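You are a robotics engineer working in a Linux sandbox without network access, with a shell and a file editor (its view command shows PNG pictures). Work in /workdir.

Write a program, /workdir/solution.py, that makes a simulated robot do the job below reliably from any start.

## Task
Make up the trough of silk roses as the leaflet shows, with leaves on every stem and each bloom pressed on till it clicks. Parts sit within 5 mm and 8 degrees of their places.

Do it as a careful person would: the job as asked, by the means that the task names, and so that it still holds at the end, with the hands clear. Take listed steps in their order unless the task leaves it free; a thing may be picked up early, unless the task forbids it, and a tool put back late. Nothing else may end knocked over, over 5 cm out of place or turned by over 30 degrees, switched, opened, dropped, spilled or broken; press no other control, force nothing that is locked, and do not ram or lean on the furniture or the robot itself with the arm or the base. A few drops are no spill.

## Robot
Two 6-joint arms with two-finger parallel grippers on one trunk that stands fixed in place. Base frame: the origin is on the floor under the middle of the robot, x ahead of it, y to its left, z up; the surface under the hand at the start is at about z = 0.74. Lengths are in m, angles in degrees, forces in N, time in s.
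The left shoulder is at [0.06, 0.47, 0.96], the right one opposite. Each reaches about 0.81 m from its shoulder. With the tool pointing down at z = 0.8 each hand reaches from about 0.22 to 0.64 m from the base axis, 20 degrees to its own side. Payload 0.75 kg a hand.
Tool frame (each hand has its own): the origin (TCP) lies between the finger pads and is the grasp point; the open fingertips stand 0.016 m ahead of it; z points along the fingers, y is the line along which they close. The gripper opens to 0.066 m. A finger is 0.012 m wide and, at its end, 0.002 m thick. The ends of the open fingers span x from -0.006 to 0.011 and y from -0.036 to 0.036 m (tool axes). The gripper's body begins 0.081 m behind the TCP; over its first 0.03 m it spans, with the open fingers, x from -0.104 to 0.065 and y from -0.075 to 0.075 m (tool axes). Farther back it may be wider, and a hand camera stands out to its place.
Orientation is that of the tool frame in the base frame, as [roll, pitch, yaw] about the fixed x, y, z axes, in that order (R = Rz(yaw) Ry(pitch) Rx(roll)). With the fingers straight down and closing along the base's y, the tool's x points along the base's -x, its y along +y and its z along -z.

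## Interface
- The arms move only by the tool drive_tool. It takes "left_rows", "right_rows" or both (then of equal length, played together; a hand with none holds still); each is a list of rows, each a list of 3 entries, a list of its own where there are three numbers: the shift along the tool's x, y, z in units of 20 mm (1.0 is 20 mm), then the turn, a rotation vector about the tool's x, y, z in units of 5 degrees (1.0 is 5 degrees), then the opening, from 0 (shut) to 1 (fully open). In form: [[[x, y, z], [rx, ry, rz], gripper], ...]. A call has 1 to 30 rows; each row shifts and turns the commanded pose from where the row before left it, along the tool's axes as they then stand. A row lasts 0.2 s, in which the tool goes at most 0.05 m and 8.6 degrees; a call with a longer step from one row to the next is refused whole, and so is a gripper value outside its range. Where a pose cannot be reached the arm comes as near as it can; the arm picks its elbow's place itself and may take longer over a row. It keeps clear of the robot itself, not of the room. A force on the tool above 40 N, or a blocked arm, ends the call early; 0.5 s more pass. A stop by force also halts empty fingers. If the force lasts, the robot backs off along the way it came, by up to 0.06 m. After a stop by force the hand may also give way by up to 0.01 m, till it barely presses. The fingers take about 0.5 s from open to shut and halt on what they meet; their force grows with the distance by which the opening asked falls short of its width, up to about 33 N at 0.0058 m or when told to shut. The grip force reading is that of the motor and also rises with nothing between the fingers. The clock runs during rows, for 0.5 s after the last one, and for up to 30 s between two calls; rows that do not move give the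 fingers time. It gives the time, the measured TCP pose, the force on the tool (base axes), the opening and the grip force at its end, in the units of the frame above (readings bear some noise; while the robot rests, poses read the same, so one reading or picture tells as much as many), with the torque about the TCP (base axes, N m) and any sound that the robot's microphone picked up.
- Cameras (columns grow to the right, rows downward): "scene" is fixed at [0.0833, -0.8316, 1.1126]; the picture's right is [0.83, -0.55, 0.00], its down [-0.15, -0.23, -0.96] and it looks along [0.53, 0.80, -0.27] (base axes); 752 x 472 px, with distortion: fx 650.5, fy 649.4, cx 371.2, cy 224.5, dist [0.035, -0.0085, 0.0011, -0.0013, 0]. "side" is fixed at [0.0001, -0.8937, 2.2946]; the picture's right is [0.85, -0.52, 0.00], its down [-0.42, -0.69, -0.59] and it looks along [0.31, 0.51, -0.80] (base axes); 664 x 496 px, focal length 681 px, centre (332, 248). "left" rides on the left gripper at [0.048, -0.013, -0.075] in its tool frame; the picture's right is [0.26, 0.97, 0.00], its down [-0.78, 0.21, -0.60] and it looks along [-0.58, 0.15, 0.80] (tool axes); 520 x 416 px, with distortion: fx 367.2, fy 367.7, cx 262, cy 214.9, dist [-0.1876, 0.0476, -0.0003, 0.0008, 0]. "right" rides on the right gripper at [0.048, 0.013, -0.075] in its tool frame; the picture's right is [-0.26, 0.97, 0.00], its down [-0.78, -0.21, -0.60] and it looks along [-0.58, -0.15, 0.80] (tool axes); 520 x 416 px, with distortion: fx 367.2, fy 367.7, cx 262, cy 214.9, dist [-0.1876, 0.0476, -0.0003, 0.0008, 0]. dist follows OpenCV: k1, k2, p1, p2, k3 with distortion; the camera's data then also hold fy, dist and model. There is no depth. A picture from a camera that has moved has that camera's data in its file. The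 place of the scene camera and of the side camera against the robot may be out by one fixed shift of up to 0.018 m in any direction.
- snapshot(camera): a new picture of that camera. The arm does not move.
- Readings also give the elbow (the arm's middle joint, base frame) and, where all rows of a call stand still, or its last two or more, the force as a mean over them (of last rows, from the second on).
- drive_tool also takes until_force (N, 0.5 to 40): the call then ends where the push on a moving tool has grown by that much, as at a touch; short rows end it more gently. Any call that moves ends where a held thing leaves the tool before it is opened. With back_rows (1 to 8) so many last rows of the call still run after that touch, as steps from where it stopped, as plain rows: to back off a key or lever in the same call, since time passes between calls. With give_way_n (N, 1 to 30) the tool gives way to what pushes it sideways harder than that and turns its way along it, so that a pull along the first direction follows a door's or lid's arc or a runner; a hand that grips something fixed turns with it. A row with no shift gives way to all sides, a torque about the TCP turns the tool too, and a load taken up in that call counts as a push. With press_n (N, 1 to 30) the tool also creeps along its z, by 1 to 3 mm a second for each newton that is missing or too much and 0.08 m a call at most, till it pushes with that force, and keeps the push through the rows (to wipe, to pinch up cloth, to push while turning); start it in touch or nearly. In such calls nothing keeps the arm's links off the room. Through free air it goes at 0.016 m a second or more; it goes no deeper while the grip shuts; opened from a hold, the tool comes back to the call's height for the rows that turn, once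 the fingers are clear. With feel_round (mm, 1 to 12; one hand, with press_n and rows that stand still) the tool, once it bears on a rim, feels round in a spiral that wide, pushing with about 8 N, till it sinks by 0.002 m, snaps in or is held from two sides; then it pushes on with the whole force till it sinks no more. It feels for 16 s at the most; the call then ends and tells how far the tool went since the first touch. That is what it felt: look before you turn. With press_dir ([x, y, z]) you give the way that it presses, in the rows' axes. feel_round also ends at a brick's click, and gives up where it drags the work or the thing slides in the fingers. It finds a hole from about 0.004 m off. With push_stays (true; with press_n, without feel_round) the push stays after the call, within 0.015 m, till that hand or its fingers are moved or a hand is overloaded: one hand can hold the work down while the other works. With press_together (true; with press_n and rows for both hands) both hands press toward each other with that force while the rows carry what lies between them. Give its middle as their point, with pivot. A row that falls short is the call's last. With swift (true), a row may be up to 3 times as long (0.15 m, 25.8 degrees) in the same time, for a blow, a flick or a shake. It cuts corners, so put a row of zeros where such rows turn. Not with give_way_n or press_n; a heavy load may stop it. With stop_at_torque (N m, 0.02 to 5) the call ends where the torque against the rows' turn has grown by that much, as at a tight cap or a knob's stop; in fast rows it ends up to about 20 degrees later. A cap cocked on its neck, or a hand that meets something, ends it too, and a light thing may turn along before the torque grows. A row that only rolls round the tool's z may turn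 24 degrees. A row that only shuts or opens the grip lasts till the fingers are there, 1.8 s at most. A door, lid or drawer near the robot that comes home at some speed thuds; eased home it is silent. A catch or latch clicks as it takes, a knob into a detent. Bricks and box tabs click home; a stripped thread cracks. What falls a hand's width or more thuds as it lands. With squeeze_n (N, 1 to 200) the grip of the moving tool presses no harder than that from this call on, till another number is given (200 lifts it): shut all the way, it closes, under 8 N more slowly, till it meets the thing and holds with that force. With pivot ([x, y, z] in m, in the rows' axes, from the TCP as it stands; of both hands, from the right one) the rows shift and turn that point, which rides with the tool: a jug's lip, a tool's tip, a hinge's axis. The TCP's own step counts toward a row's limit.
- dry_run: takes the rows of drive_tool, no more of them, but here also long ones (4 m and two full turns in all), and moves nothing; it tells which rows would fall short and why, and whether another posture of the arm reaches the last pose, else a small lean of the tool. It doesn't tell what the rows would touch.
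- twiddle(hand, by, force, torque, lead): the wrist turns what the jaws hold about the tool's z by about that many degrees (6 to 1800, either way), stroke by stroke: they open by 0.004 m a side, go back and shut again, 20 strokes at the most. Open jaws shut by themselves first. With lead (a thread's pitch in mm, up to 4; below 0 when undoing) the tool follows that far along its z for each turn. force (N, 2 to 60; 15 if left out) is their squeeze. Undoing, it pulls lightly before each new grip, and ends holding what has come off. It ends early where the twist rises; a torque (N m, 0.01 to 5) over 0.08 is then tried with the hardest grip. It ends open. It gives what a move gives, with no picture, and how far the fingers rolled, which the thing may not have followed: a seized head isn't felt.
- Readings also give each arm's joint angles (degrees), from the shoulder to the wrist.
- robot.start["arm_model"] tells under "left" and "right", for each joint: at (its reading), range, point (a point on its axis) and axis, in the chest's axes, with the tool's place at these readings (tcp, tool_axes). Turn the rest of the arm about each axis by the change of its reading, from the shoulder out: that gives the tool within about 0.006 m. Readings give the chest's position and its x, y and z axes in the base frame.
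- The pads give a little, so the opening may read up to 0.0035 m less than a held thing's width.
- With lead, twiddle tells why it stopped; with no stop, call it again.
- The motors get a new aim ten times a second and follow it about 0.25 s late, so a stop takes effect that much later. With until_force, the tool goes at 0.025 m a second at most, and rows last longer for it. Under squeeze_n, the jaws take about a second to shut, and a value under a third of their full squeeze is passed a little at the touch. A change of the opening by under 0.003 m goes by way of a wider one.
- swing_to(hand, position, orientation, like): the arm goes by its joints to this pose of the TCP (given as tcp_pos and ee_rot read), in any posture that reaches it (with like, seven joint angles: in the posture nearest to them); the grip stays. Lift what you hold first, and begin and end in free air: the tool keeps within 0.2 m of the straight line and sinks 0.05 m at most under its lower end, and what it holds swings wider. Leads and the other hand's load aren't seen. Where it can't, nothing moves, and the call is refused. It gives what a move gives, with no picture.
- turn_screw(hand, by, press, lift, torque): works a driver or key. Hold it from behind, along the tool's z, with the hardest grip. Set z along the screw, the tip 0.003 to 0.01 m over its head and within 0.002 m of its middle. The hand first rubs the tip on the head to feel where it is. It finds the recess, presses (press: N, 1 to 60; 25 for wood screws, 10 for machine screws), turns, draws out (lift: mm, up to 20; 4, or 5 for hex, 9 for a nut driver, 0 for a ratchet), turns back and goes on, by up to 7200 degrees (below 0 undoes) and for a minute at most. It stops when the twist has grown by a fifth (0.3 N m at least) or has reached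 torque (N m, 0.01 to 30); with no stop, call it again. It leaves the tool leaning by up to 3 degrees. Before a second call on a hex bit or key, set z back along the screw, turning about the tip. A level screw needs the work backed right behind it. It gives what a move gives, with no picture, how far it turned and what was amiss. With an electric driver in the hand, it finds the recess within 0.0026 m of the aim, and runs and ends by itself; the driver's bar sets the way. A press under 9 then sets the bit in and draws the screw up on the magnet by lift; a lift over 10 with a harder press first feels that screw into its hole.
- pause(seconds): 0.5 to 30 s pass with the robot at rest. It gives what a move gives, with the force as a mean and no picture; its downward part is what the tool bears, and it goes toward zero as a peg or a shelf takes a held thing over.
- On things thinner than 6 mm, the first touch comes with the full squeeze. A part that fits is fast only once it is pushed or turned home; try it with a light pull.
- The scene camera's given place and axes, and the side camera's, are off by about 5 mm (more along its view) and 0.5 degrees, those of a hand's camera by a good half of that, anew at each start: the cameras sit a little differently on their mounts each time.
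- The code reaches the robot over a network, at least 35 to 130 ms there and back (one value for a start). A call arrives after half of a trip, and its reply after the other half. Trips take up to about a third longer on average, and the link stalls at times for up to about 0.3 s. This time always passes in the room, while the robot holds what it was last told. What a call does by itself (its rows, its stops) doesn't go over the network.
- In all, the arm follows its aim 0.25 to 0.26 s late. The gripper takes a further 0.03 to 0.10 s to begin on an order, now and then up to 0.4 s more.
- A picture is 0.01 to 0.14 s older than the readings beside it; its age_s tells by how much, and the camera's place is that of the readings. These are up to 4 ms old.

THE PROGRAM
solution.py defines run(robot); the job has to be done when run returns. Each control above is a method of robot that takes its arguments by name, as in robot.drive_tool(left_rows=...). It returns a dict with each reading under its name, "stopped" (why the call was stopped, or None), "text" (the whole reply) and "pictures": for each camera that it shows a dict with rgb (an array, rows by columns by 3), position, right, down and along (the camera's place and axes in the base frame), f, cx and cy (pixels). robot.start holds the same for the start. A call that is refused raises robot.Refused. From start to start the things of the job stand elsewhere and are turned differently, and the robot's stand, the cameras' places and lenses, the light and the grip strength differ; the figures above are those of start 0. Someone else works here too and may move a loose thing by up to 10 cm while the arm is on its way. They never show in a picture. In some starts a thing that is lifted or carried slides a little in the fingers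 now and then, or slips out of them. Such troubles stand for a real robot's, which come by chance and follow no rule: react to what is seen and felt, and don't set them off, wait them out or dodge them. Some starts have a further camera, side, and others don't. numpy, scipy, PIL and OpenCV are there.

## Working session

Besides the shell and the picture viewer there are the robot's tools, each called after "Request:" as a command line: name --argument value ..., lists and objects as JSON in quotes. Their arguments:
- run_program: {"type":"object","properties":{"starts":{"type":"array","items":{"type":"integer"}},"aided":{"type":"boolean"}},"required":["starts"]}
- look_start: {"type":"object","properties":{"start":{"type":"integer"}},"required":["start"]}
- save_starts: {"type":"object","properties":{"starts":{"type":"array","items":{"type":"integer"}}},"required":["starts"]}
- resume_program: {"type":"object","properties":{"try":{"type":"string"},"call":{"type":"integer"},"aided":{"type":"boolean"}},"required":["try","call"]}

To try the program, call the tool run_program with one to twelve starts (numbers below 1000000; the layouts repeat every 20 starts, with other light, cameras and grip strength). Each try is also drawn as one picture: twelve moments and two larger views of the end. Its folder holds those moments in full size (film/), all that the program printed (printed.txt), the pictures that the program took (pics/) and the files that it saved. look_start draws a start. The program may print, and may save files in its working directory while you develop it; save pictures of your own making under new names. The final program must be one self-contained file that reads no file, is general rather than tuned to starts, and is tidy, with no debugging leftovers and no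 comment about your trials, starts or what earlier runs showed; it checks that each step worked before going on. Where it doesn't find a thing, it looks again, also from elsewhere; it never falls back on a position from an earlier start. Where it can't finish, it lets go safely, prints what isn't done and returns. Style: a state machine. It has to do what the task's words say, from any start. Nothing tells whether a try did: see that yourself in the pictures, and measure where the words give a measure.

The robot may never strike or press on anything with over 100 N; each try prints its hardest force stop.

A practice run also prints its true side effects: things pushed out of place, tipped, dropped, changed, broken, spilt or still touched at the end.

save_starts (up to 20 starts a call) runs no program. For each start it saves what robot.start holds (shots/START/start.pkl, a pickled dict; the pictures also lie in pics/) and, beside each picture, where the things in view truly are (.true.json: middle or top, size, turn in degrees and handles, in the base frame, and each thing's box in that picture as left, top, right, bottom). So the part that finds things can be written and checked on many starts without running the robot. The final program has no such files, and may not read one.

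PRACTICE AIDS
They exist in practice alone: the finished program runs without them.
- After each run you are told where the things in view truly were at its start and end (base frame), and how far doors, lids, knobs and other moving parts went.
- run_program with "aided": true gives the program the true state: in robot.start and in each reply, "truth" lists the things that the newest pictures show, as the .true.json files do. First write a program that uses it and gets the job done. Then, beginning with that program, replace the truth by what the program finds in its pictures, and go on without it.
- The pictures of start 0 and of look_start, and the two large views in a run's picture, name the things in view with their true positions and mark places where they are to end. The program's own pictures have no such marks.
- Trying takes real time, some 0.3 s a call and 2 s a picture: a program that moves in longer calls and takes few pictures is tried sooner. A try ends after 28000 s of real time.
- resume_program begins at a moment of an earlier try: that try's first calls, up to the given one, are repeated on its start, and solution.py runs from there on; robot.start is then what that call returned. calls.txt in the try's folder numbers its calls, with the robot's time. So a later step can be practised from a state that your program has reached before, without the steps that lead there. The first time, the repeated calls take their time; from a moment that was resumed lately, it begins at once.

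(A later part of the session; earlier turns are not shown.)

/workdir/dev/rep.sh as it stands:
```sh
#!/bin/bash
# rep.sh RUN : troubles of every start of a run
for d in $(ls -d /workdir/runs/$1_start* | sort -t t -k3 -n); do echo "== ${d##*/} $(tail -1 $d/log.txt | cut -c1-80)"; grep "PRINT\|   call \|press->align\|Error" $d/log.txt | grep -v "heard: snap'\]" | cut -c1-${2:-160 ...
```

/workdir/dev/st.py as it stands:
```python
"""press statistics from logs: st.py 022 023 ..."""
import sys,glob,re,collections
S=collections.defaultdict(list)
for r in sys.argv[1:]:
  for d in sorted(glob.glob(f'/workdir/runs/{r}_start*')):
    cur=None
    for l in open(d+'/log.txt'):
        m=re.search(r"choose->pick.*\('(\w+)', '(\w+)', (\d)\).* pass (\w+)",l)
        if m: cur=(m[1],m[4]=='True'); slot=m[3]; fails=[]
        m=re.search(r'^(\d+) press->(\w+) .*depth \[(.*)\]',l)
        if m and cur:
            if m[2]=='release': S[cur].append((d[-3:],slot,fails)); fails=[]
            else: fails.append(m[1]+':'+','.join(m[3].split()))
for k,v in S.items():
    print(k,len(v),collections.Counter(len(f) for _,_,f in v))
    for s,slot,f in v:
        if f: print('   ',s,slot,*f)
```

Request:
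run_program --starts '[118,119,121,124,128,129,131,132,134,135,137,127]' --aided true

```text
start 118: the program ran to its end; ended at 2036 s after 1120 calls; force stops 0; side effects: none; picture: runs/024_start118/film.png
truly, at the start (base frame, m): stoneware trough middle [0.58, 0.01, 0.778], turned -90.0 degrees; green stem holder middle [0.46, 0.01, 0.776], turned -90.0 degrees; short stem middle [0.55, 0.343, 0.822], turned -90.0 degrees; leaf whorl middle [0.47, 0.405, 0.758], turned -90.0 degrees; medium stem middle [0.551, 0.417, 0.838], turned -90.0 degrees; leaf whorl middle [0.47, 0.33, 0.758], turned -73.0 degrees; long stem middle [0.618, 0.415, 0.853], turned -90.0 degrees; leaf whorl middle [0.47, 0.255, 0.758], turned -56.0 degrees; long stem middle [0.621, 0.271, 0.852], turned -90.0 degrees; leaf whorl middle [0.44, -0.235, 0.758], turned -39.0 degrees; medium stem middle [0.621, 0.345, 0.838], turned -90.0 degrees; leaf whorl middle [0.44, -0.31, 0.758], turned -22.0 degrees; short stem middle [0.55, 0.271, 0.822], turned -90.0 degrees; leaf whorl middle [0.44, -0.385, 0.758], turned -5.0 degrees; cream rose bloom middle [0.621, -0.235, 0.782], turned -90.0 degrees; red rose bloom middle [0.536, -0.388, 0.782], turned -40.0 degrees
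truly, at the end (base frame, m): stoneware trough middle [0.58, 0.01, 0.778], turned -90.0 degrees; green stem holder middle [0.579, 0.011, 0.796], turned -90.0 degrees; short stem middle [0.58, 0.16, 0.853], turned -94.0 degrees; leaf whorl middle [0.577, 0.042, 0.949], turned -138.0 degrees; medium stem middle [0.578, 0.1, 0.868], turned -100.0 degrees; leaf whorl middle [0.58, 0.16, 0.889], turned -120.0 degrees; long stem middle [0.578, 0.042, 0.883], turned -110.0 degrees; leaf whorl middle [0.578, 0.099, 0.919], turned -78.0 degrees; long stem middle [0.58, -0.021, 0.883], turned -98.0 degrees; leaf whorl middle [0.58, -0.14, 0.889], turned -9.0 degrees; medium stem middle [0.579, -0.08, 0.868], turned 117.0 degrees; leaf whorl middle [0.579, -0.08, 0.919], turned -1.0 degrees; short stem middle [0.58, -0.139, 0.853], turned -171.0 degrees; leaf whorl middle [0.581, -0.022, 0.949], turned 177.0 degrees; cream rose bloom middle [0.582, -0.14, 0.935], turned -92.0 degrees; red rose bloom middle [0.576, 0.098, 0.965], turned 84.0 degrees
left 0 t 2035.8 [ 1.8 -1.6] [-1.6 -2.8] [-1.4  1.6] [ 1.7 -3.2] [-0.2 -2. ] [ 0.6 -0.8]

start 119: the program ran to its end; ended at 2743 s after 1478 calls; force stops 0; side effects: none; picture: runs/024_start119/film.png
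truly, at the start (base frame, m): stoneware trough middle [0.58, 0.01, 0.778], turned -90.0 degrees; green stem holder middle [0.46, 0.01, 0.776], turned -90.0 degrees; short stem middle [0.55, 0.343, 0.822], turned -90.0 degrees; leaf whorl middle [0.47, 0.405, 0.758], turned -90.0 degrees; medium stem middle [0.552, 0.416, 0.838], turned -90.0 degrees; leaf whorl middle [0.47, 0.33, 0.758], turned -73.0 degrees; long stem middle [0.618, 0.415, 0.853], turned -90.0 degrees; leaf whorl middle [0.47, 0.255, 0.758], turned -56.0 degrees; long stem middle [0.621, 0.271, 0.852], turned -90.0 degrees; leaf whorl middle [0.44, -0.235, 0.758], turned -39.0 degrees; medium stem middle [0.622, 0.344, 0.838], turned -90.0 degrees; leaf whorl middle [0.44, -0.31, 0.758], turned -22.0 degrees; short stem middle [0.55, 0.271, 0.822], turned -90.0 degrees; leaf whorl middle [0.44, -0.385, 0.758], turned -5.0 degrees; cream rose bloom middle [0.621, -0.235, 0.782], turned -90.0 degrees; red rose bloom middle [0.536, -0.388, 0.782], turned -40.0 degrees
truly, at the end (base frame, m): stoneware trough middle [0.58, 0.01, 0.778], turned -90.0 degrees; green stem holder middle [0.581, 0.01, 0.796], turned -90.0 degrees; short stem middle [0.581, 0.161, 0.853], turned -97.0 degrees; leaf whorl middle [0.58, 0.161, 0.889], turned -72.0 degrees; medium stem middle [0.582, 0.101, 0.868], turned -101.0 degrees; leaf whorl middle [0.583, 0.102, 0.919], turned -92.0 degrees; long stem middle [0.581, 0.042, 0.883], turned -104.0 degrees; leaf whorl middle [0.582, 0.043, 0.949], turned -78.0 degrees; long stem middle [0.581, -0.02, 0.883], turned -98.0 degrees; leaf whorl middle [0.58, -0.138, 0.889], turned 3.0 degrees; medium stem middle [0.582, -0.08, 0.868], turned 117.0 degrees; leaf whorl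 middle [0.583, -0.081, 0.919], turned 6.0 degrees; short stem middle [0.58, -0.139, 0.853], turned -163.0 degrees; leaf whorl middle [0.581, -0.021, 0.949], turned 53.0 degrees; cream rose bloom middle [0.58, -0.138, 0.935], turned -104.0 degrees; red rose bloom middle [0.582, 0.103, 0.965], turned 82.0 degrees
left 0 t 2743.2 [-0.3  1.5] [2.4 3.2] [1.5 4.1] [ 0.8 -1. ] [ 1.6 -0.3] [-1.7  3. ]

start 121: the program ran to its end; ended at 2720 s after 1453 calls; force stops 0; side effects: none; picture: runs/024_start121/film.png
truly, at the start (base frame, m): stoneware trough middle [0.58, 0.01, 0.778], turned -90.0 degrees; green stem holder middle [0.46, 0.01, 0.776], turned -90.0 degrees; short stem middle [0.55, 0.343, 0.822], turned -90.0 degrees; leaf whorl middle [0.47, 0.405, 0.758], turned -90.0 degrees; medium stem middle [0.551, 0.417, 0.838], turned -90.0 degrees; leaf whorl middle [0.47, 0.33, 0.758], turned -73.0 degrees; long stem middle [0.618, 0.415, 0.853], turned -90.0 degrees; leaf whorl middle [0.47, 0.255, 0.758], turned -56.0 degrees; long stem middle [0.621, 0.271, 0.852], turned -90.0 degrees; leaf whorl middle [0.44, -0.235, 0.758], turned -39.0 degrees; medium stem middle [0.621, 0.345, 0.838], turned -90.0 degrees; leaf whorl middle [0.44, -0.31, 0.758], turned -22.0 degrees; short stem middle [0.55, 0.271, 0.822], turned -90.0 degrees; leaf whorl middle [0.44, -0.385, 0.758], turned -5.0 degrees; cream rose bloom middle [0.621, -0.235, 0.782], turned -90.0 degrees; red rose bloom middle [0.536, -0.388, 0.782], turned -40.0 degrees
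truly, at the end (base frame, m): stoneware trough middle [0.58, 0.01, 0.778], turned -90.0 degrees; green stem holder middle [0.58, 0.009, 0.796], turned -90.0 degrees; short stem middle [0.581, 0.16, 0.853], turned -96.0 degrees; leaf whorl middle [0.578, 0.097, 0.919], turned -109.0 degrees; medium stem middle [0.579, 0.098, 0.868], turned -119.0 degrees; leaf whorl middle [0.581, 0.16, 0.889], turned -123.0 degrees; long stem middle [0.581, 0.04, 0.883], turned -108.0 degrees; leaf whorl middle [0.581, 0.041, 0.949], turned -81.0 degrees; long stem middle [0.578, -0.019, 0.883], turned -102.0 degrees; leaf whorl middle [0.582, -0.139, 0.889], turned 1.0 degrees; medium stem middle [0.581, -0.08, 0.868], turned 114.0 degrees; leaf whorl middle [0.583, -0.079, 0.919], turned 28.0 degrees; short stem middle [0.581, -0.14, 0.853], turned -171.0 degrees; leaf whorl middle [0.576, -0.018, 0.949], turned 61.0 degrees; cream rose bloom middle [0.584, -0.139, 0.935], turned -104.0 degrees; red rose bloom middle [0.576, 0.097, 0.965], turned 62.0 degrees
left 0 t 2720.2 [2.9 0.2] [-1.9 -2.9] [3.3 1.5] [-3.2  2.1] [3.6 1.5] [3.2 1.6]

start 124: the program ran to its end; ended at 1968 s after 1081 calls; force stops 0; side effects: none; picture: runs/024_start124/film.png
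truly, at the start (base frame, m): stoneware trough middle [0.578, 0.006, 0.778], turned -90.0 degrees; green stem holder middle [0.458, 0.006, 0.776], turned -90.0 degrees; short stem middle [0.549, 0.339, 0.822], turned -90.0 degrees; leaf whorl middle [0.469, 0.401, 0.758], turned -90.0 degrees; medium stem middle [0.551, 0.412, 0.838], turned -90.0 degrees; leaf whorl middle [0.469, 0.326, 0.758], turned -73.0 degrees; long stem middle [0.617, 0.41, 0.853], turned -90.0 degrees; leaf whorl middle [0.469, 0.251, 0.758], turned -56.0 degrees; long stem middle [0.619, 0.266, 0.852], turned -90.0 degrees; leaf whorl middle [0.437, -0.239, 0.758], turned -39.0 degrees; medium stem middle [0.621, 0.34, 0.838], turned -90.0 degrees; leaf whorl middle [0.436, -0.314, 0.758], turned -22.0 degrees; short stem middle [0.549, 0.267, 0.822], turned -90.0 degrees; leaf whorl middle [0.436, -0.389, 0.758], turned -5.0 degrees; cream rose bloom middle [0.618, -0.24, 0.782], turned -90.0 degrees; red rose bloom middle [0.532, -0.392, 0.782], turned -40.0 degrees
truly, at the end (base frame, m): stoneware trough middle [0.578, 0.006, 0.778], turned -90.0 degrees; green stem holder middle [0.577, 0.006, 0.796], turned -91.0 degrees; short stem middle [0.578, 0.157, 0.853], turned -93.0 degrees; leaf whorl middle [0.578, 0.037, 0.949], turned -121.0 degrees; medium stem middle [0.578, 0.095, 0.868], turned -103.0 degrees; leaf whorl middle [0.578, 0.095, 0.919], turned -92.0 degrees; long stem middle [0.578, 0.036, 0.883], turned -104.0 degrees; leaf whorl middle [0.577, 0.158, 0.889], turned -102.0 degrees; long stem middle [0.577, -0.025, 0.883], turned -107.0 degrees; leaf whorl middle [0.574, -0.143, 0.889], turned -5.0 degrees; medium stem middle [0.577, -0.084, 0.868], turned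 121.0 degrees; leaf whorl middle [0.577, -0.084, 0.919], turned 9.0 degrees; short stem middle [0.575, -0.143, 0.853], turned -168.0 degrees; leaf whorl middle [0.577, -0.025, 0.949], turned 52.0 degrees; cream rose bloom middle [0.575, -0.143, 0.935], turned -96.0 degrees; red rose bloom middle [0.577, 0.095, 0.965], turned 82.0 degrees
left 0 t 1967.9 [-1.   3.4] [ 1.  -1.6] [0.7 0.2] [-0.3 -1.2] [ 0.5 -0.7] [-2.4  1.1]

start 128: the program ran to its end; ended at 1695 s after 908 calls; force stops 0; side effects: none; picture: runs/024_start128/film.png
truly, at the start (base frame, m): stoneware trough middle [0.58, 0.01, 0.778], turned -90.0 degrees; green stem holder middle [0.46, 0.01, 0.776], turned -90.0 degrees; short stem middle [0.55, 0.343, 0.822], turned -90.0 degrees; leaf whorl middle [0.47, 0.405, 0.758], turned -90.0 degrees; medium stem middle [0.552, 0.416, 0.838], turned -90.0 degrees; leaf whorl middle [0.47, 0.33, 0.758], turned -73.0 degrees; long stem middle [0.618, 0.415, 0.853], turned -90.0 degrees; leaf whorl middle [0.47, 0.255, 0.758], turned -56.0 degrees; long stem middle [0.621, 0.271, 0.852], turned -90.0 degrees; leaf whorl middle [0.44, -0.235, 0.758], turned -39.0 degrees; medium stem middle [0.622, 0.344, 0.838], turned -90.0 degrees; leaf whorl middle [0.44, -0.31, 0.758], turned -22.0 degrees; short stem middle [0.55, 0.271, 0.822], turned -90.0 degrees; leaf whorl middle [0.44, -0.385, 0.758], turned -5.0 degrees; cream rose bloom middle [0.621, -0.235, 0.782], turned -90.0 degrees; red rose bloom middle [0.536, -0.388, 0.782], turned -40.0 degrees
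truly, at the end (base frame, m): stoneware trough middle [0.58, 0.01, 0.778], turned -90.0 degrees; green stem holder middle [0.579, 0.01, 0.796], turned -90.0 degrees; short stem middle [0.58, 0.161, 0.853], turned -92.0 degrees; leaf whorl middle [0.578, 0.038, 0.949], turned -136.0 degrees; medium stem middle [0.58, 0.1, 0.868], turned -99.0 degrees; leaf whorl middle [0.581, 0.099, 0.919], turned -90.0 degrees; long stem middle [0.578, 0.039, 0.883], turned -102.0 degrees; leaf whorl middle [0.581, 0.161, 0.889], turned -102.0 degrees; long stem middle [0.58, -0.02, 0.883], turned -105.0 degrees; leaf whorl middle [0.579, -0.139, 0.889], turned -7.0 degrees; medium stem middle [0.578, -0.08, 0.868], turned 114.0 degrees; leaf whorl middle [0.576, -0.081, 0.919], turned 0.0 degrees; short stem middle [0.58, -0.139, 0.853], turned -168.0 degrees; leaf whorl middle [0.58, -0.021, 0.949], turned 61.0 degrees; cream rose bloom middle [0.58, -0.139, 0.935], turned -100.0 degrees; red rose bloom middle [0.581, 0.1, 0.965], turned 78.0 degrees
left 0 t 1695.0 [1.3 2.6] [2.6 0.8] [-1.7 -1.3] [1.1 0.2] [-2.9 -0.6] [-0.3  2.2]

start 129: the program ran to its end; ended at 1838 s after 1015 calls; force stops 0; side effects: none; picture: runs/024_start129/film.png
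truly, at the start (base frame, m): stoneware trough middle [0.58, 0.01, 0.778], turned -90.0 degrees; green stem holder middle [0.46, 0.01, 0.776], turned -90.0 degrees; short stem middle [0.55, 0.343, 0.822], turned -90.0 degrees; leaf whorl middle [0.47, 0.405, 0.758], turned -90.0 degrees; medium stem middle [0.552, 0.416, 0.838], turned -90.0 degrees; leaf whorl middle [0.47, 0.33, 0.758], turned -73.0 degrees; long stem middle [0.618, 0.415, 0.853], turned -90.0 degrees; long stem middle [0.621, 0.271, 0.852], turned -90.0 degrees; leaf whorl middle [0.44, -0.235, 0.758], turned -39.0 degrees; medium stem middle [0.622, 0.344, 0.838], turned -90.0 degrees; leaf whorl middle [0.44, -0.31, 0.758], turned -22.0 degrees; short stem middle [0.55, 0.271, 0.822], turned -90.0 degrees; leaf whorl middle [0.44, -0.385, 0.758], turned -5.0 degrees; cream rose bloom middle [0.621, -0.235, 0.782], turned -90.0 degrees; red rose bloom middle [0.536, -0.388, 0.782], turned -40.0 degrees; pink rose bloom middle [0.535, -0.234, 0.782], turned 10.0 degrees
truly, at the end (base frame, m): stoneware trough middle [0.579, 0.01, 0.778], turned -90.0 degrees; green stem holder middle [0.578, 0.012, 0.796], turned -90.0 degrees; short stem middle [0.579, 0.162, 0.853], turned -97.0 degrees; leaf whorl middle [0.582, 0.039, 0.949], turned -137.0 degrees; medium stem middle [0.579, 0.1, 0.868], turned -99.0 degrees; leaf whorl middle [0.579, 0.099, 0.919], turned -88.0 degrees; long stem middle [0.58, 0.04, 0.883], turned -100.0 degrees; leaf whorl middle [0.58, 0.163, 0.889], turned -103.0 degrees; long stem middle [0.577, -0.019, 0.883], turned -101.0 degrees; leaf whorl middle [0.58, -0.08, 0.919], turned -26.0 degrees; medium stem middle [0.579, -0.079, 0.868], turned 128.0 degrees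; leaf whorl middle [0.58, -0.141, 0.889], turned 32.0 degrees; short stem middle [0.579, -0.14, 0.853], turned -161.0 degrees; leaf whorl middle [0.577, -0.019, 0.949], turned 56.0 degrees; cream rose bloom middle [0.582, -0.142, 0.935], turned -101.0 degrees; red rose bloom middle [0.579, 0.098, 0.965], turned 76.0 degrees
left 0 t 1838.3 [2.2 1.6] [ 0.  -1.8] [ 3.1 -1.8] [-3.8  0.3] [0.9 0.9] [ 0.3 -2.2]

start 131: the program ran to its end; ended at 1780 s after 974 calls; force stops 0; side effects: none; picture: runs/024_start131/film.png
truly, at the start (base frame, m): stoneware trough middle [0.58, 0.01, 0.778], turned -90.0 degrees; green stem holder middle [0.46, 0.01, 0.776], turned -90.0 degrees; short stem middle [0.55, 0.343, 0.822], turned -90.0 degrees; leaf whorl middle [0.47, 0.405, 0.758], turned -90.0 degrees; medium stem middle [0.552, 0.416, 0.838], turned -90.0 degrees; leaf whorl middle [0.47, 0.33, 0.758], turned -73.0 degrees; long stem middle [0.618, 0.415, 0.853], turned -90.0 degrees; leaf whorl middle [0.47, 0.255, 0.758], turned -56.0 degrees; long stem middle [0.621, 0.271, 0.852], turned -90.0 degrees; leaf whorl middle [0.44, -0.235, 0.758], turned -39.0 degrees; medium stem middle [0.622, 0.344, 0.838], turned -90.0 degrees; leaf whorl middle [0.44, -0.31, 0.758], turned -22.0 degrees; short stem middle [0.55, 0.271, 0.822], turned -90.0 degrees; leaf whorl middle [0.44, -0.385, 0.758], turned -5.0 degrees; cream rose bloom middle [0.621, -0.235, 0.782], turned -90.0 degrees; red rose bloom middle [0.536, -0.388, 0.782], turned -40.0 degrees
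truly, at the end (base frame, m): stoneware trough middle [0.58, 0.01, 0.778], turned -90.0 degrees; green stem holder middle [0.58, 0.01, 0.796], turned -90.0 degrees; short stem middle [0.582, 0.161, 0.853], turned -93.0 degrees; leaf whorl middle [0.583, 0.161, 0.889], turned -78.0 degrees; medium stem middle [0.579, 0.101, 0.868], turned -100.0 degrees; leaf whorl middle [0.577, 0.102, 0.919], turned -91.0 degrees; long stem middle [0.58, 0.041, 0.883], turned -103.0 degrees; leaf whorl middle [0.581, 0.042, 0.949], turned -76.0 degrees; long stem middle [0.579, -0.021, 0.883], turned -91.0 degrees; leaf whorl middle [0.58, -0.138, 0.889], turned -4.0 degrees; medium stem middle [0.579, -0.079, 0.868], turned 116.0 degrees; leaf whorl middle [0.58, -0.078, 0.919], turned 2.0 degrees; short stem middle [0.58, -0.139, 0.853], turned -169.0 degrees; leaf whorl middle [0.579, -0.021, 0.949], turned 35.0 degrees; cream rose bloom middle [0.582, -0.137, 0.935], turned -77.0 degrees; red rose bloom middle [0.575, 0.101, 0.965], turned 83.0 degrees
left 0 t 1780.2 [2.4 1.3] [-3.5  0.5] [0.4 0.9] [ 0.7 -1.4] [0.7 2.4] [1.3 2. ]

start 132: the program ran to its end; ended at 1609 s after 857 calls; force stops 0; side effects: none; picture: runs/024_start132/film.png
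truly, at the start (base frame, m): stoneware trough middle [0.58, 0.01, 0.778], turned -90.0 degrees; green stem holder middle [0.46, 0.01, 0.776], turned -90.0 degrees; short stem middle [0.55, 0.343, 0.822], turned -90.0 degrees; leaf whorl middle [0.47, 0.405, 0.758], turned -90.0 degrees; medium stem middle [0.552, 0.416, 0.838], turned -90.0 degrees; leaf whorl middle [0.47, 0.33, 0.758], turned -73.0 degrees; long stem middle [0.618, 0.415, 0.853], turned -90.0 degrees; leaf whorl middle [0.47, 0.255, 0.758], turned -56.0 degrees; long stem middle [0.621, 0.271, 0.852], turned -90.0 degrees; leaf whorl middle [0.44, -0.235, 0.758], turned -39.0 degrees; medium stem middle [0.622, 0.344, 0.838], turned -90.0 degrees; leaf whorl middle [0.44, -0.31, 0.758], turned -22.0 degrees; short stem middle [0.55, 0.271, 0.822], turned -90.0 degrees; leaf whorl middle [0.44, -0.385, 0.758], turned -5.0 degrees; cream rose bloom middle [0.621, -0.235, 0.782], turned -90.0 degrees; red rose bloom middle [0.536, -0.388, 0.782], turned -40.0 degrees
truly, at the end (base frame, m): stoneware trough middle [0.58, 0.01, 0.778], turned -90.0 degrees; green stem holder middle [0.579, 0.011, 0.796], turned -90.0 degrees; short stem middle [0.579, 0.162, 0.853], turned -94.0 degrees; leaf whorl middle [0.58, 0.162, 0.889], turned -72.0 degrees; medium stem middle [0.58, 0.1, 0.868], turned -98.0 degrees; leaf whorl middle [0.58, 0.101, 0.919], turned -61.0 degrees; long stem middle [0.58, 0.04, 0.883], turned -108.0 degrees; leaf whorl middle [0.581, 0.039, 0.949], turned -82.0 degrees; long stem middle [0.58, -0.019, 0.883], turned -92.0 degrees; leaf whorl middle [0.58, -0.141, 0.889], turned 4.0 degrees; medium stem middle [0.579, -0.08, 0.868], turned 117.0 degrees; leaf whorl middle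 [0.579, -0.08, 0.919], turned 0.0 degrees; short stem middle [0.579, -0.14, 0.853], turned -163.0 degrees; leaf whorl middle [0.582, -0.019, 0.949], turned 60.0 degrees; cream rose bloom middle [0.58, -0.142, 0.935], turned -103.0 degrees; red rose bloom middle [0.579, 0.1, 0.965], turned 89.0 degrees
left 0 t 1609.3 [-1.9  2.6] [-0.7 -0.2] [ 0.1 -1. ] [1.6 0.9] [-1.2 -1.3] [-1.5 -2.3]

start 134: the program ran to its end; ended at 2035 s after 1123 calls; force stops 0; side effects: none; picture: runs/024_start134/film.png
truly, at the start (base frame, m): stoneware trough middle [0.58, 0.01, 0.778], turned -90.0 degrees; green stem holder middle [0.46, 0.01, 0.776], turned -90.0 degrees; short stem middle [0.55, 0.343, 0.822], turned -90.0 degrees; leaf whorl middle [0.47, 0.405, 0.758], turned -90.0 degrees; medium stem middle [0.552, 0.416, 0.838], turned -90.0 degrees; leaf whorl middle [0.47, 0.33, 0.758], turned -73.0 degrees; long stem middle [0.618, 0.415, 0.853], turned -90.0 degrees; leaf whorl middle [0.47, 0.255, 0.758], turned -56.0 degrees; long stem middle [0.621, 0.271, 0.852], turned -90.0 degrees; leaf whorl middle [0.44, -0.235, 0.758], turned -39.0 degrees; medium stem middle [0.622, 0.344, 0.838], turned -90.0 degrees; leaf whorl middle [0.44, -0.31, 0.758], turned -22.0 degrees; short stem middle [0.55, 0.271, 0.822], turned -90.0 degrees; leaf whorl middle [0.44, -0.385, 0.758], turned -5.0 degrees; cream rose bloom middle [0.621, -0.235, 0.782], turned -90.0 degrees; red rose bloom middle [0.536, -0.388, 0.782], turned -40.0 degrees
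truly, at the end (base frame, m): stoneware trough middle [0.58, 0.01, 0.778], turned -90.0 degrees; green stem holder middle [0.58, 0.011, 0.796], turned -90.0 degrees; short stem middle [0.58, 0.161, 0.853], turned -94.0 degrees; leaf whorl middle [0.579, 0.039, 0.949], turned -123.0 degrees; medium stem middle [0.578, 0.1, 0.868], turned -99.0 degrees; leaf whorl middle [0.577, 0.1, 0.919], turned -91.0 degrees; long stem middle [0.579, 0.04, 0.883], turned -101.0 degrees; leaf whorl middle [0.58, 0.161, 0.889], turned -103.0 degrees; long stem middle [0.578, -0.02, 0.883], turned -101.0 degrees; leaf whorl middle [0.576, -0.138, 0.889], turned 0.0 degrees; medium stem middle [0.58, -0.08, 0.868], turned 116.0 degrees; leaf whorl middle [0.58, -0.081, 0.919], turned 0.0 degrees; short stem middle [0.577, -0.139, 0.853], turned -173.0 degrees; leaf whorl middle [0.578, -0.021, 0.949], turned 50.0 degrees; cream rose bloom middle [0.576, -0.139, 0.935], turned -104.0 degrees; red rose bloom middle [0.575, 0.099, 0.965], turned 84.0 degrees
left 0 t 2035.3 [1.7 1.1] [-2.2 -0.8] [ 0.3 -1.1] [-1.7 -1.9] [ 1.8 -0.9] [-3.4  1.5]

start 135: the program ran to its end; ended at 1902 s after 1034 calls; force stops 0; side effects: none; picture: runs/024_start135/film.png
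truly, at the start (base frame, m): stoneware trough middle [0.58, 0.01, 0.778], turned -90.0 degrees; green stem holder middle [0.46, 0.01, 0.776], turned -90.0 degrees; short stem middle [0.55, 0.343, 0.822], turned -90.0 degrees; leaf whorl middle [0.47, 0.405, 0.758], turned -90.0 degrees; medium stem middle [0.552, 0.416, 0.838], turned -90.0 degrees; leaf whorl middle [0.47, 0.33, 0.758], turned -73.0 degrees; long stem middle [0.618, 0.415, 0.853], turned -90.0 degrees; leaf whorl middle [0.47, 0.255, 0.758], turned -56.0 degrees; long stem middle [0.621, 0.271, 0.852], turned -90.0 degrees; leaf whorl middle [0.44, -0.235, 0.758], turned -39.0 degrees; medium stem middle [0.622, 0.344, 0.838], turned -90.0 degrees; leaf whorl middle [0.44, -0.31, 0.758], turned -22.0 degrees; short stem middle [0.55, 0.271, 0.822], turned -90.0 degrees; leaf whorl middle [0.44, -0.385, 0.758], turned -5.0 degrees; cream rose bloom middle [0.621, -0.235, 0.782], turned -90.0 degrees; red rose bloom middle [0.536, -0.388, 0.782], turned -40.0 degrees
truly, at the end (base frame, m): stoneware trough middle [0.58, 0.01, 0.778], turned -90.0 degrees; green stem holder middle [0.579, 0.011, 0.796], turned -90.0 degrees; short stem middle [0.579, 0.161, 0.853], turned -93.0 degrees; leaf whorl middle [0.578, 0.039, 0.949], turned -144.0 degrees; medium stem middle [0.58, 0.101, 0.868], turned -97.0 degrees; leaf whorl middle [0.58, 0.102, 0.919], turned -95.0 degrees; long stem middle [0.578, 0.039, 0.883], turned -108.0 degrees; leaf whorl middle [0.578, 0.161, 0.889], turned -102.0 degrees; long stem middle [0.578, -0.021, 0.883], turned -100.0 degrees; leaf whorl middle [0.579, -0.138, 0.889], turned 4.0 degrees; medium stem middle [0.58, -0.08, 0.868], turned 117.0 degrees; leaf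 whorl middle [0.58, -0.08, 0.919], turned 0.0 degrees; short stem middle [0.579, -0.139, 0.853], turned -161.0 degrees; leaf whorl middle [0.577, -0.021, 0.949], turned 76.0 degrees; cream rose bloom middle [0.58, -0.138, 0.935], turned -92.0 degrees; red rose bloom middle [0.58, 0.102, 0.965], turned 85.0 degrees
left 0 t 1901.8 [-1.3  1.1] [2.2 2.2] [-1.2 -1.7] [-2.7 -2. ] [ 0.6 -0.6] [-0.5  1.6]

start 137: the program ran to its end; ended at 1582 s after 856 calls; force stops 0; side effects: none; picture: runs/024_start137/film.png
truly, at the start (base frame, m): stoneware trough middle [0.58, 0.01, 0.778], turned -90.0 degrees; green stem holder middle [0.46, 0.01, 0.776], turned -90.0 degrees; short stem middle [0.55, 0.343, 0.822], turned -90.0 degrees; leaf whorl middle [0.47, 0.405, 0.758], turned -90.0 degrees; medium stem middle [0.552, 0.416, 0.838], turned -90.0 degrees; leaf whorl middle [0.47, 0.33, 0.758], turned -73.0 degrees; long stem middle [0.618, 0.415, 0.853], turned -90.0 degrees; leaf whorl middle [0.47, 0.255, 0.758], turned -56.0 degrees; long stem middle [0.621, 0.271, 0.852], turned -90.0 degrees; leaf whorl middle [0.44, -0.235, 0.758], turned -39.0 degrees; medium stem middle [0.622, 0.344, 0.838], turned -90.0 degrees; leaf whorl middle [0.44, -0.31, 0.758], turned -22.0 degrees; short stem middle [0.55, 0.271, 0.822], turned -90.0 degrees; leaf whorl middle [0.44, -0.385, 0.758], turned -5.0 degrees; cream rose bloom middle [0.621, -0.235, 0.782], turned -90.0 degrees; red rose bloom middle [0.536, -0.388, 0.782], turned -40.0 degrees
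truly, at the end (base frame, m): stoneware trough middle [0.58, 0.01, 0.778], turned -90.0 degrees; green stem holder middle [0.578, 0.012, 0.796], turned -90.0 degrees; short stem middle [0.58, 0.16, 0.853], turned -95.0 degrees; leaf whorl middle [0.581, 0.159, 0.889], turned -74.0 degrees; medium stem middle [0.58, 0.1, 0.868], turned -100.0 degrees; leaf whorl middle [0.581, 0.1, 0.919], turned -65.0 degrees; long stem middle [0.581, 0.04, 0.883], turned -110.0 degrees; leaf whorl middle [0.583, 0.04, 0.949], turned -83.0 degrees; long stem middle [0.579, -0.019, 0.883], turned -112.0 degrees; leaf whorl middle [0.58, -0.079, 0.919], turned -31.0 degrees; medium stem middle [0.579, -0.079, 0.868], turned 118.0 degrees; leaf whorl middle [0.58, -0.141, 0.889], turned 26.0 degrees; short stem middle [0.58, -0.14, 0.853], turned -165.0 degrees; leaf whorl middle [0.579, -0.019, 0.949], turned -12.0 degrees; cream rose bloom middle [0.583, -0.142, 0.935], turned -100.0 degrees; red rose bloom middle [0.58, 0.099, 0.965], turned 87.0 degrees
left 0 t 1581.8 [ 2.8 -2. ] [ 1.8 -1.4] [ 3.6 -1.1] [-1.   0.3] [-0.3 -0.3] [ 2.  -2.5]

start 127: the program ran to its end; ended at 1543 s after 839 calls; force stops 0; side effects: none; picture: runs/024_start127/film.png
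truly, at the start (base frame, m): stoneware trough middle [0.58, 0.01, 0.778], turned -90.0 degrees; green stem holder middle [0.46, 0.01, 0.776], turned -90.0 degrees; short stem middle [0.55, 0.343, 0.822], turned -90.0 degrees; leaf whorl middle [0.47, 0.405, 0.758], turned -90.0 degrees; medium stem middle [0.552, 0.416, 0.838], turned -90.0 degrees; leaf whorl middle [0.47, 0.33, 0.758], turned -73.0 degrees; long stem middle [0.618, 0.415, 0.853], turned -90.0 degrees; leaf whorl middle [0.47, 0.255, 0.758], turned -56.0 degrees; long stem middle [0.621, 0.271, 0.852], turned -90.0 degrees; leaf whorl middle [0.44, -0.235, 0.758], turned -39.0 degrees; medium stem middle [0.622, 0.344, 0.838], turned -90.0 degrees; leaf whorl middle [0.44, -0.31, 0.758], turned -22.0 degrees; short stem middle [0.55, 0.271, 0.822], turned -90.0 degrees; leaf whorl middle [0.44, -0.385, 0.758], turned -5.0 degrees; cream rose bloom middle [0.621, -0.235, 0.782], turned -90.0 degrees; red rose bloom middle [0.536, -0.388, 0.782], turned -40.0 degrees
truly, at the end (base frame, m): stoneware trough middle [0.58, 0.01, 0.778], turned -90.0 degrees; green stem holder middle [0.58, 0.011, 0.796], turned -90.0 degrees; short stem middle [0.579, 0.16, 0.853], turned -99.0 degrees; leaf whorl middle [0.577, 0.042, 0.949], turned -139.0 degrees; medium stem middle [0.579, 0.101, 0.868], turned -98.0 degrees; leaf whorl middle [0.578, 0.159, 0.889], turned -126.0 degrees; long stem middle [0.578, 0.042, 0.883], turned -106.0 degrees; leaf whorl middle [0.579, 0.1, 0.919], turned -70.0 degrees; long stem middle [0.578, -0.02, 0.883], turned -101.0 degrees; leaf whorl middle [0.581, -0.137, 0.889], turned 4.0 degrees; medium stem middle [0.58, -0.08, 0.868], turned 117.0 degrees; leaf whorl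 middle [0.58, -0.081, 0.919], turned 0.0 degrees; short stem middle [0.58, -0.138, 0.853], turned -159.0 degrees; leaf whorl middle [0.578, -0.021, 0.949], turned 52.0 degrees; cream rose bloom middle [0.583, -0.137, 0.935], turned -88.0 degrees; red rose bloom middle [0.578, 0.1, 0.965], turned 87.0 degrees
left 0 t 1542.5 [ 1.  -2.4] [ 1.1 -0.1] [-2.   2.8] [-2.8 -1.4] [ 0.  -1.3] [1.  2.3]
```

```bash
cd /workdir; dev/rep.sh 024 150 10; python dev/st.py 024
```

```text
== 024_start118 END left 0 t 2035.8 wall 2617
497 press->align t=914 cpu 0.0 w 0.0508 hold [-1.1 -7.  -1.8] dip 66.5  depth [ 0.4 -0.1 15.1]
507 press->align t=929 cpu 0.1 w 0.0508 hold [-1.  -7.  -2.2] dip 67.3  depth [ 1.9 -0.2 14.4]
514 press->align t=941 cpu 0.1 w 0.0508 hold [-0.3 -5.8 -2.5] dip 67.3  depth [ 2.9 -2.1 15.1]
PRINT press: the cream bloom won't go home
539 press->align t=985 cpu 0.1 w 0.0508 hold [-0.2 -5.8 -2.6] dip 67.5  depth [ 1.6 -0.3 15.3]
551 press->align t=996 cpu 0.0 w 0.0508 hold [-0.5 -5.8 -2.6] dip 67.4  depth [-2.2  0.1 -1. ]
559 press->align t=1010 cpu 0.0 w 0.0508 hold [-0.2 -5.9 -2.4] dip 67.5  depth [ 3.5 -1.9 14.1]
PRINT press: the cream bloom won't go home
PRINT Done.
== 024_start119 END left 0 t 2743.2 wall 3249
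98 press->align t=175 cpu 0.0 w 0.0048 hold [-0.3  0.1  0.4] dip 22.4  depth [-2.6  2.9  0.8]
515 press->align t=951 cpu 0.0 w 0.052 hold [ 0.9 -1.2 -1.6] dip 65.7  depth [-2.9 -1.4 -2. ]
PRINT Done.
== 024_start121 END left 0 t 2720.2 wall 3301
611 press->align t=1160 cpu 0.0 w 0.0102 hold [-1.1 -0.2  0.9] dip -12.5  depth [ 0.6 -0.5 -0.3]
617 press->align t=1168 cpu 0.0 w 0.0102 hold [-1.5 -0.3  1.1] dip -12.5  depth [ 0.5  1.  -0.8]
623 press->align t=1176 cpu 0.0 w 0.0102 hold [-2.  -0.5  1.5] dip -12.5  depth [ 1.2 -0.1 -1. ]
PRINT press: the pink bloom won't go home
642 press->align t=1220 cpu 0.1 w 0.0102 hold [-2.8 -0.7  1.9] dip -12.4  depth [ 2.2  0.9 24.8]
654 press->align t=1229 cpu 0.0 w 0.0102 hold [-2.3 -0.5  1.2] dip -12.2  depth [-0.1  2.3 -1.7]
662 press->align t=1240 cpu 0.0 w 0.0102 hold [-2.5 -0.6  1.5] dip -12.8  depth [ 0.8  0.1 -2.1]
PRINT Done.
== 024_start124 END left 0 t 1967.9 wall 2485
170 press->align t=304 cpu 0.0 w 0.0049 hold [-0.2 -0.1  0.1] dip 21.2  depth [-2.6  1.9  1. ]
PRINT Done.
== 024_start127 END left 0 t 1542.5 wall 2097
435 press->align t=802 cpu 0.0 w 0.0121 hold [-0.5  0.  -0.4] dip 42.0  depth [-1.1 -0.7 -2. ]
PRINT Done.
== 024_start128 END left 0 t 1695.0 wall 2263
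494 press->align t=920 cpu 0.0 w 0.0516 hold [-1.5 -4.   0.5] dip 65.5  depth [-0.4 -0.4 -1.6]
502 press->align t=934 cpu 0.1 w 0.0516 hold [-1.6 -6.   0.9] dip 65.7  depth [ 0.2 -1.2 14. ]
512 press->align t=949 cpu 0.0 w 0.0516 hold [-1.3 -6.1  0.8] dip 66.0  depth [ 2.4  0.4 16.3]
PRINT press: the cream bloom won't go home
542 press->align t=1005 cpu 0.1 w 0.0516 hold [-1.6 -6.   0.8] dip 65.3  depth [ 1.7  0.6 14.4]
550 press->align t=1026 cpu 0.1 w 0.0516 hold [-1.5 -6.1  0.5] dip 65.4  depth [-1.6 -3.  16.3]
564 press->align t=1051 cpu 0.1 w 0.0516 hold [ 2.6 -0.1 -2.8] dip 61.5  depth [-2.  -6.1 10.1]
PRINT press: the cream bloom won't go home
PRINT Done.
== 024_start129 END left 0 t 1838.3 wall 2412
172 press->align t=308 cpu 0.0 w 0.004 hold [ 1.1 -0.3 -2.6] dip 20.8  depth [-2.5  2.7  0.6]
276 press->align t=509 cpu 0.0 w 0.003 hold [ 0.8 -0.4 -4.4] dip 21.9  depth [-2.2  1.   0. ]
435 press->align t=790 cpu 0.0 w 0.0118 hold [0.1 0.  0.2] dip 41.7  depth [ 0.3 -1.4  0.8]
536 press->align t=970 cpu 0.0 w 0.0517 hold [ 1.3 -0.1 -2.1] dip 66.1  depth [ 0.7 -0.4 -1. ]
650 press->align t=1190 cpu 0.0 w 0.0101 hold [-1.8 -0.4  1.2] dip -12.1  depth [ 0.4  1.5 -0.4]
657 press->align t=1199 cpu 0.0 w 0.0101 hold [-2.6 -0.8  2.5] dip -12.2  depth [ 1.5  0.6 -1.5]
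664 press->align t=1222 cpu 0.1 w 0.0101 hold [-2.3 -0.7  2.2] dip -12.3  depth [3.1 1.  8.2]
708 press->align t=1288 cpu 0.0 w 0.0483 hold [-0.9 -1.  -1.5] dip 35.2  depth [-0.8 -1.5 -0.3]
PRINT Done.
== 024_start131 END left 0 t 1780.2 wall 2334
631 press->align t=1178 cpu 0.0 w 0.0102 hold [-1.4  0.2 -0.5] dip -12.0  depth [ 0.9  1.1 -0. ]
639 press->align t=1189 cpu 0.0 w 0.0102 hold [-0.8  0.3 -0.7] dip -12.2  depth [2.1 1.3 0.2]
647 press->align t=1200 cpu 0.0 w 0.0102 hold [-1.   0.4 -1.1] dip -11.8  depth [ 1.6 -2.   0.6]
PRINT press: the pink bloom won't go home
PRINT Done.
== 024_start132 END left 0 t 1609.3 wall 2121
PRINT Done.
== 024_start134 END left 0 t 2035.3 wall 2569
99 press->align t=175 cpu 0.0 w 0.0044 hold [-0.5 -0.1 -0.4] dip 21.8  depth [-3.4  0.6  0.1]
255 press->align t=457 cpu 0.0 w 0.0044 hold [ 0.9 -0.2 -1.1] dip 23.0  depth [-2.8  3.8 -0.2]
PRINT Done.
== 024_start135 END left 0 t 1901.8 wall 2387
480 press->align t=892 cpu 0.0 w 0.0506 hold [ 0.5 -0.8  0.2] dip 66.0  depth [-2.7 -0.9 -1.3]
PRINT Done.
== 024_start137 END left 0 t 1581.8 wall 2139
267 press->align t=498 cpu 0.0 w 0.0039 hold [ 2.7 -0.1  0.2] dip 21.4  depth [-2.9  2.4  0.8]
581 press->align t=1095 cpu 0.1 w 0.0453 hold [ 2.7  3.9 -7.8] dip 50.0  depth [-2.2 -1.5 12.4]
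PRINT Done.
('stem', False) 48 Counter({0: 41, 1: 7})
    119 0 98:-2.6,2.9,0.8
    124 1 170:-2.6,1.9,1.
    129 1 172:-2.5,2.7,0.6
    129 3 276:-2.2,1.,0.
    134 0 99:-3.4,0.6,0.1
    134 2 255:-2.8,3.8,-0.2
    137 3 267:-2.9,2.4,0.8
('stem', True) 24 Counter({0: 24})
('whorl', False) 72 Counter({0: 70, 1: 2})
    127 3 435:-1.1,-0.7,-2.
    129 2 435:0.3,-1.4,0.8
('bloom', True) 36 Counter({0: 33, 7: 1, 3: 1, 4: 1})
    121 2 611:0.6,-0.5,-0.3 617:0.5,1.,-0.8 623:1.2,-0.1,-1. 630:-1.4,-0.1,-0.7 642:2.2,0.9,24.8 654:-0.1,2.3,-1.7 662:0.8,0.1,-2.1
    129 2 650:0.4,1.5,-0.4 657:1.5,0.6,-1.5 664:3.1,1.,8.2
    131 2 631:0.9,1.1,-0. 639:2.1,1.3,0.2 647:1.6,-2.,0.6 654:-1.9,0.9,16.5
('bloom', False) 36 Counter({0: 29, 1: 5, 8: 2})
    118 5 497:0.4,-0.1,15.1 507:1.9,-0.2,14.4 514:2.9,-2.1,15.1 525:-3.4,-3.5,-1.7 539:1.6,-0.3,15.3 551:-2.2,0.1,-1. 559:3.5,-1.9,14.1 569:-2.1,-5.3,18.3
    119 5 515:-2.9,-1.4,-2.
    128 5 494:-0.4,-0.4,-1.6 502:0.2,-1.2,14. 512:2.4,0.4,16.3 521:-4.4,-6.1,8.5 542:1.7,0.6,14.4 550:-1.6,-3.,16.3 564:-2.,-6.1,10.1 578:-5.5,-3.5,-0.5
    129 5 536:0.7,-0.4,-1.
    129 3 708:-0.8,-1.5,-0.3
    135 5 480:-2.7,-0.9,-1.3
    137 4 581:-2.2,-1.5,12.4
```

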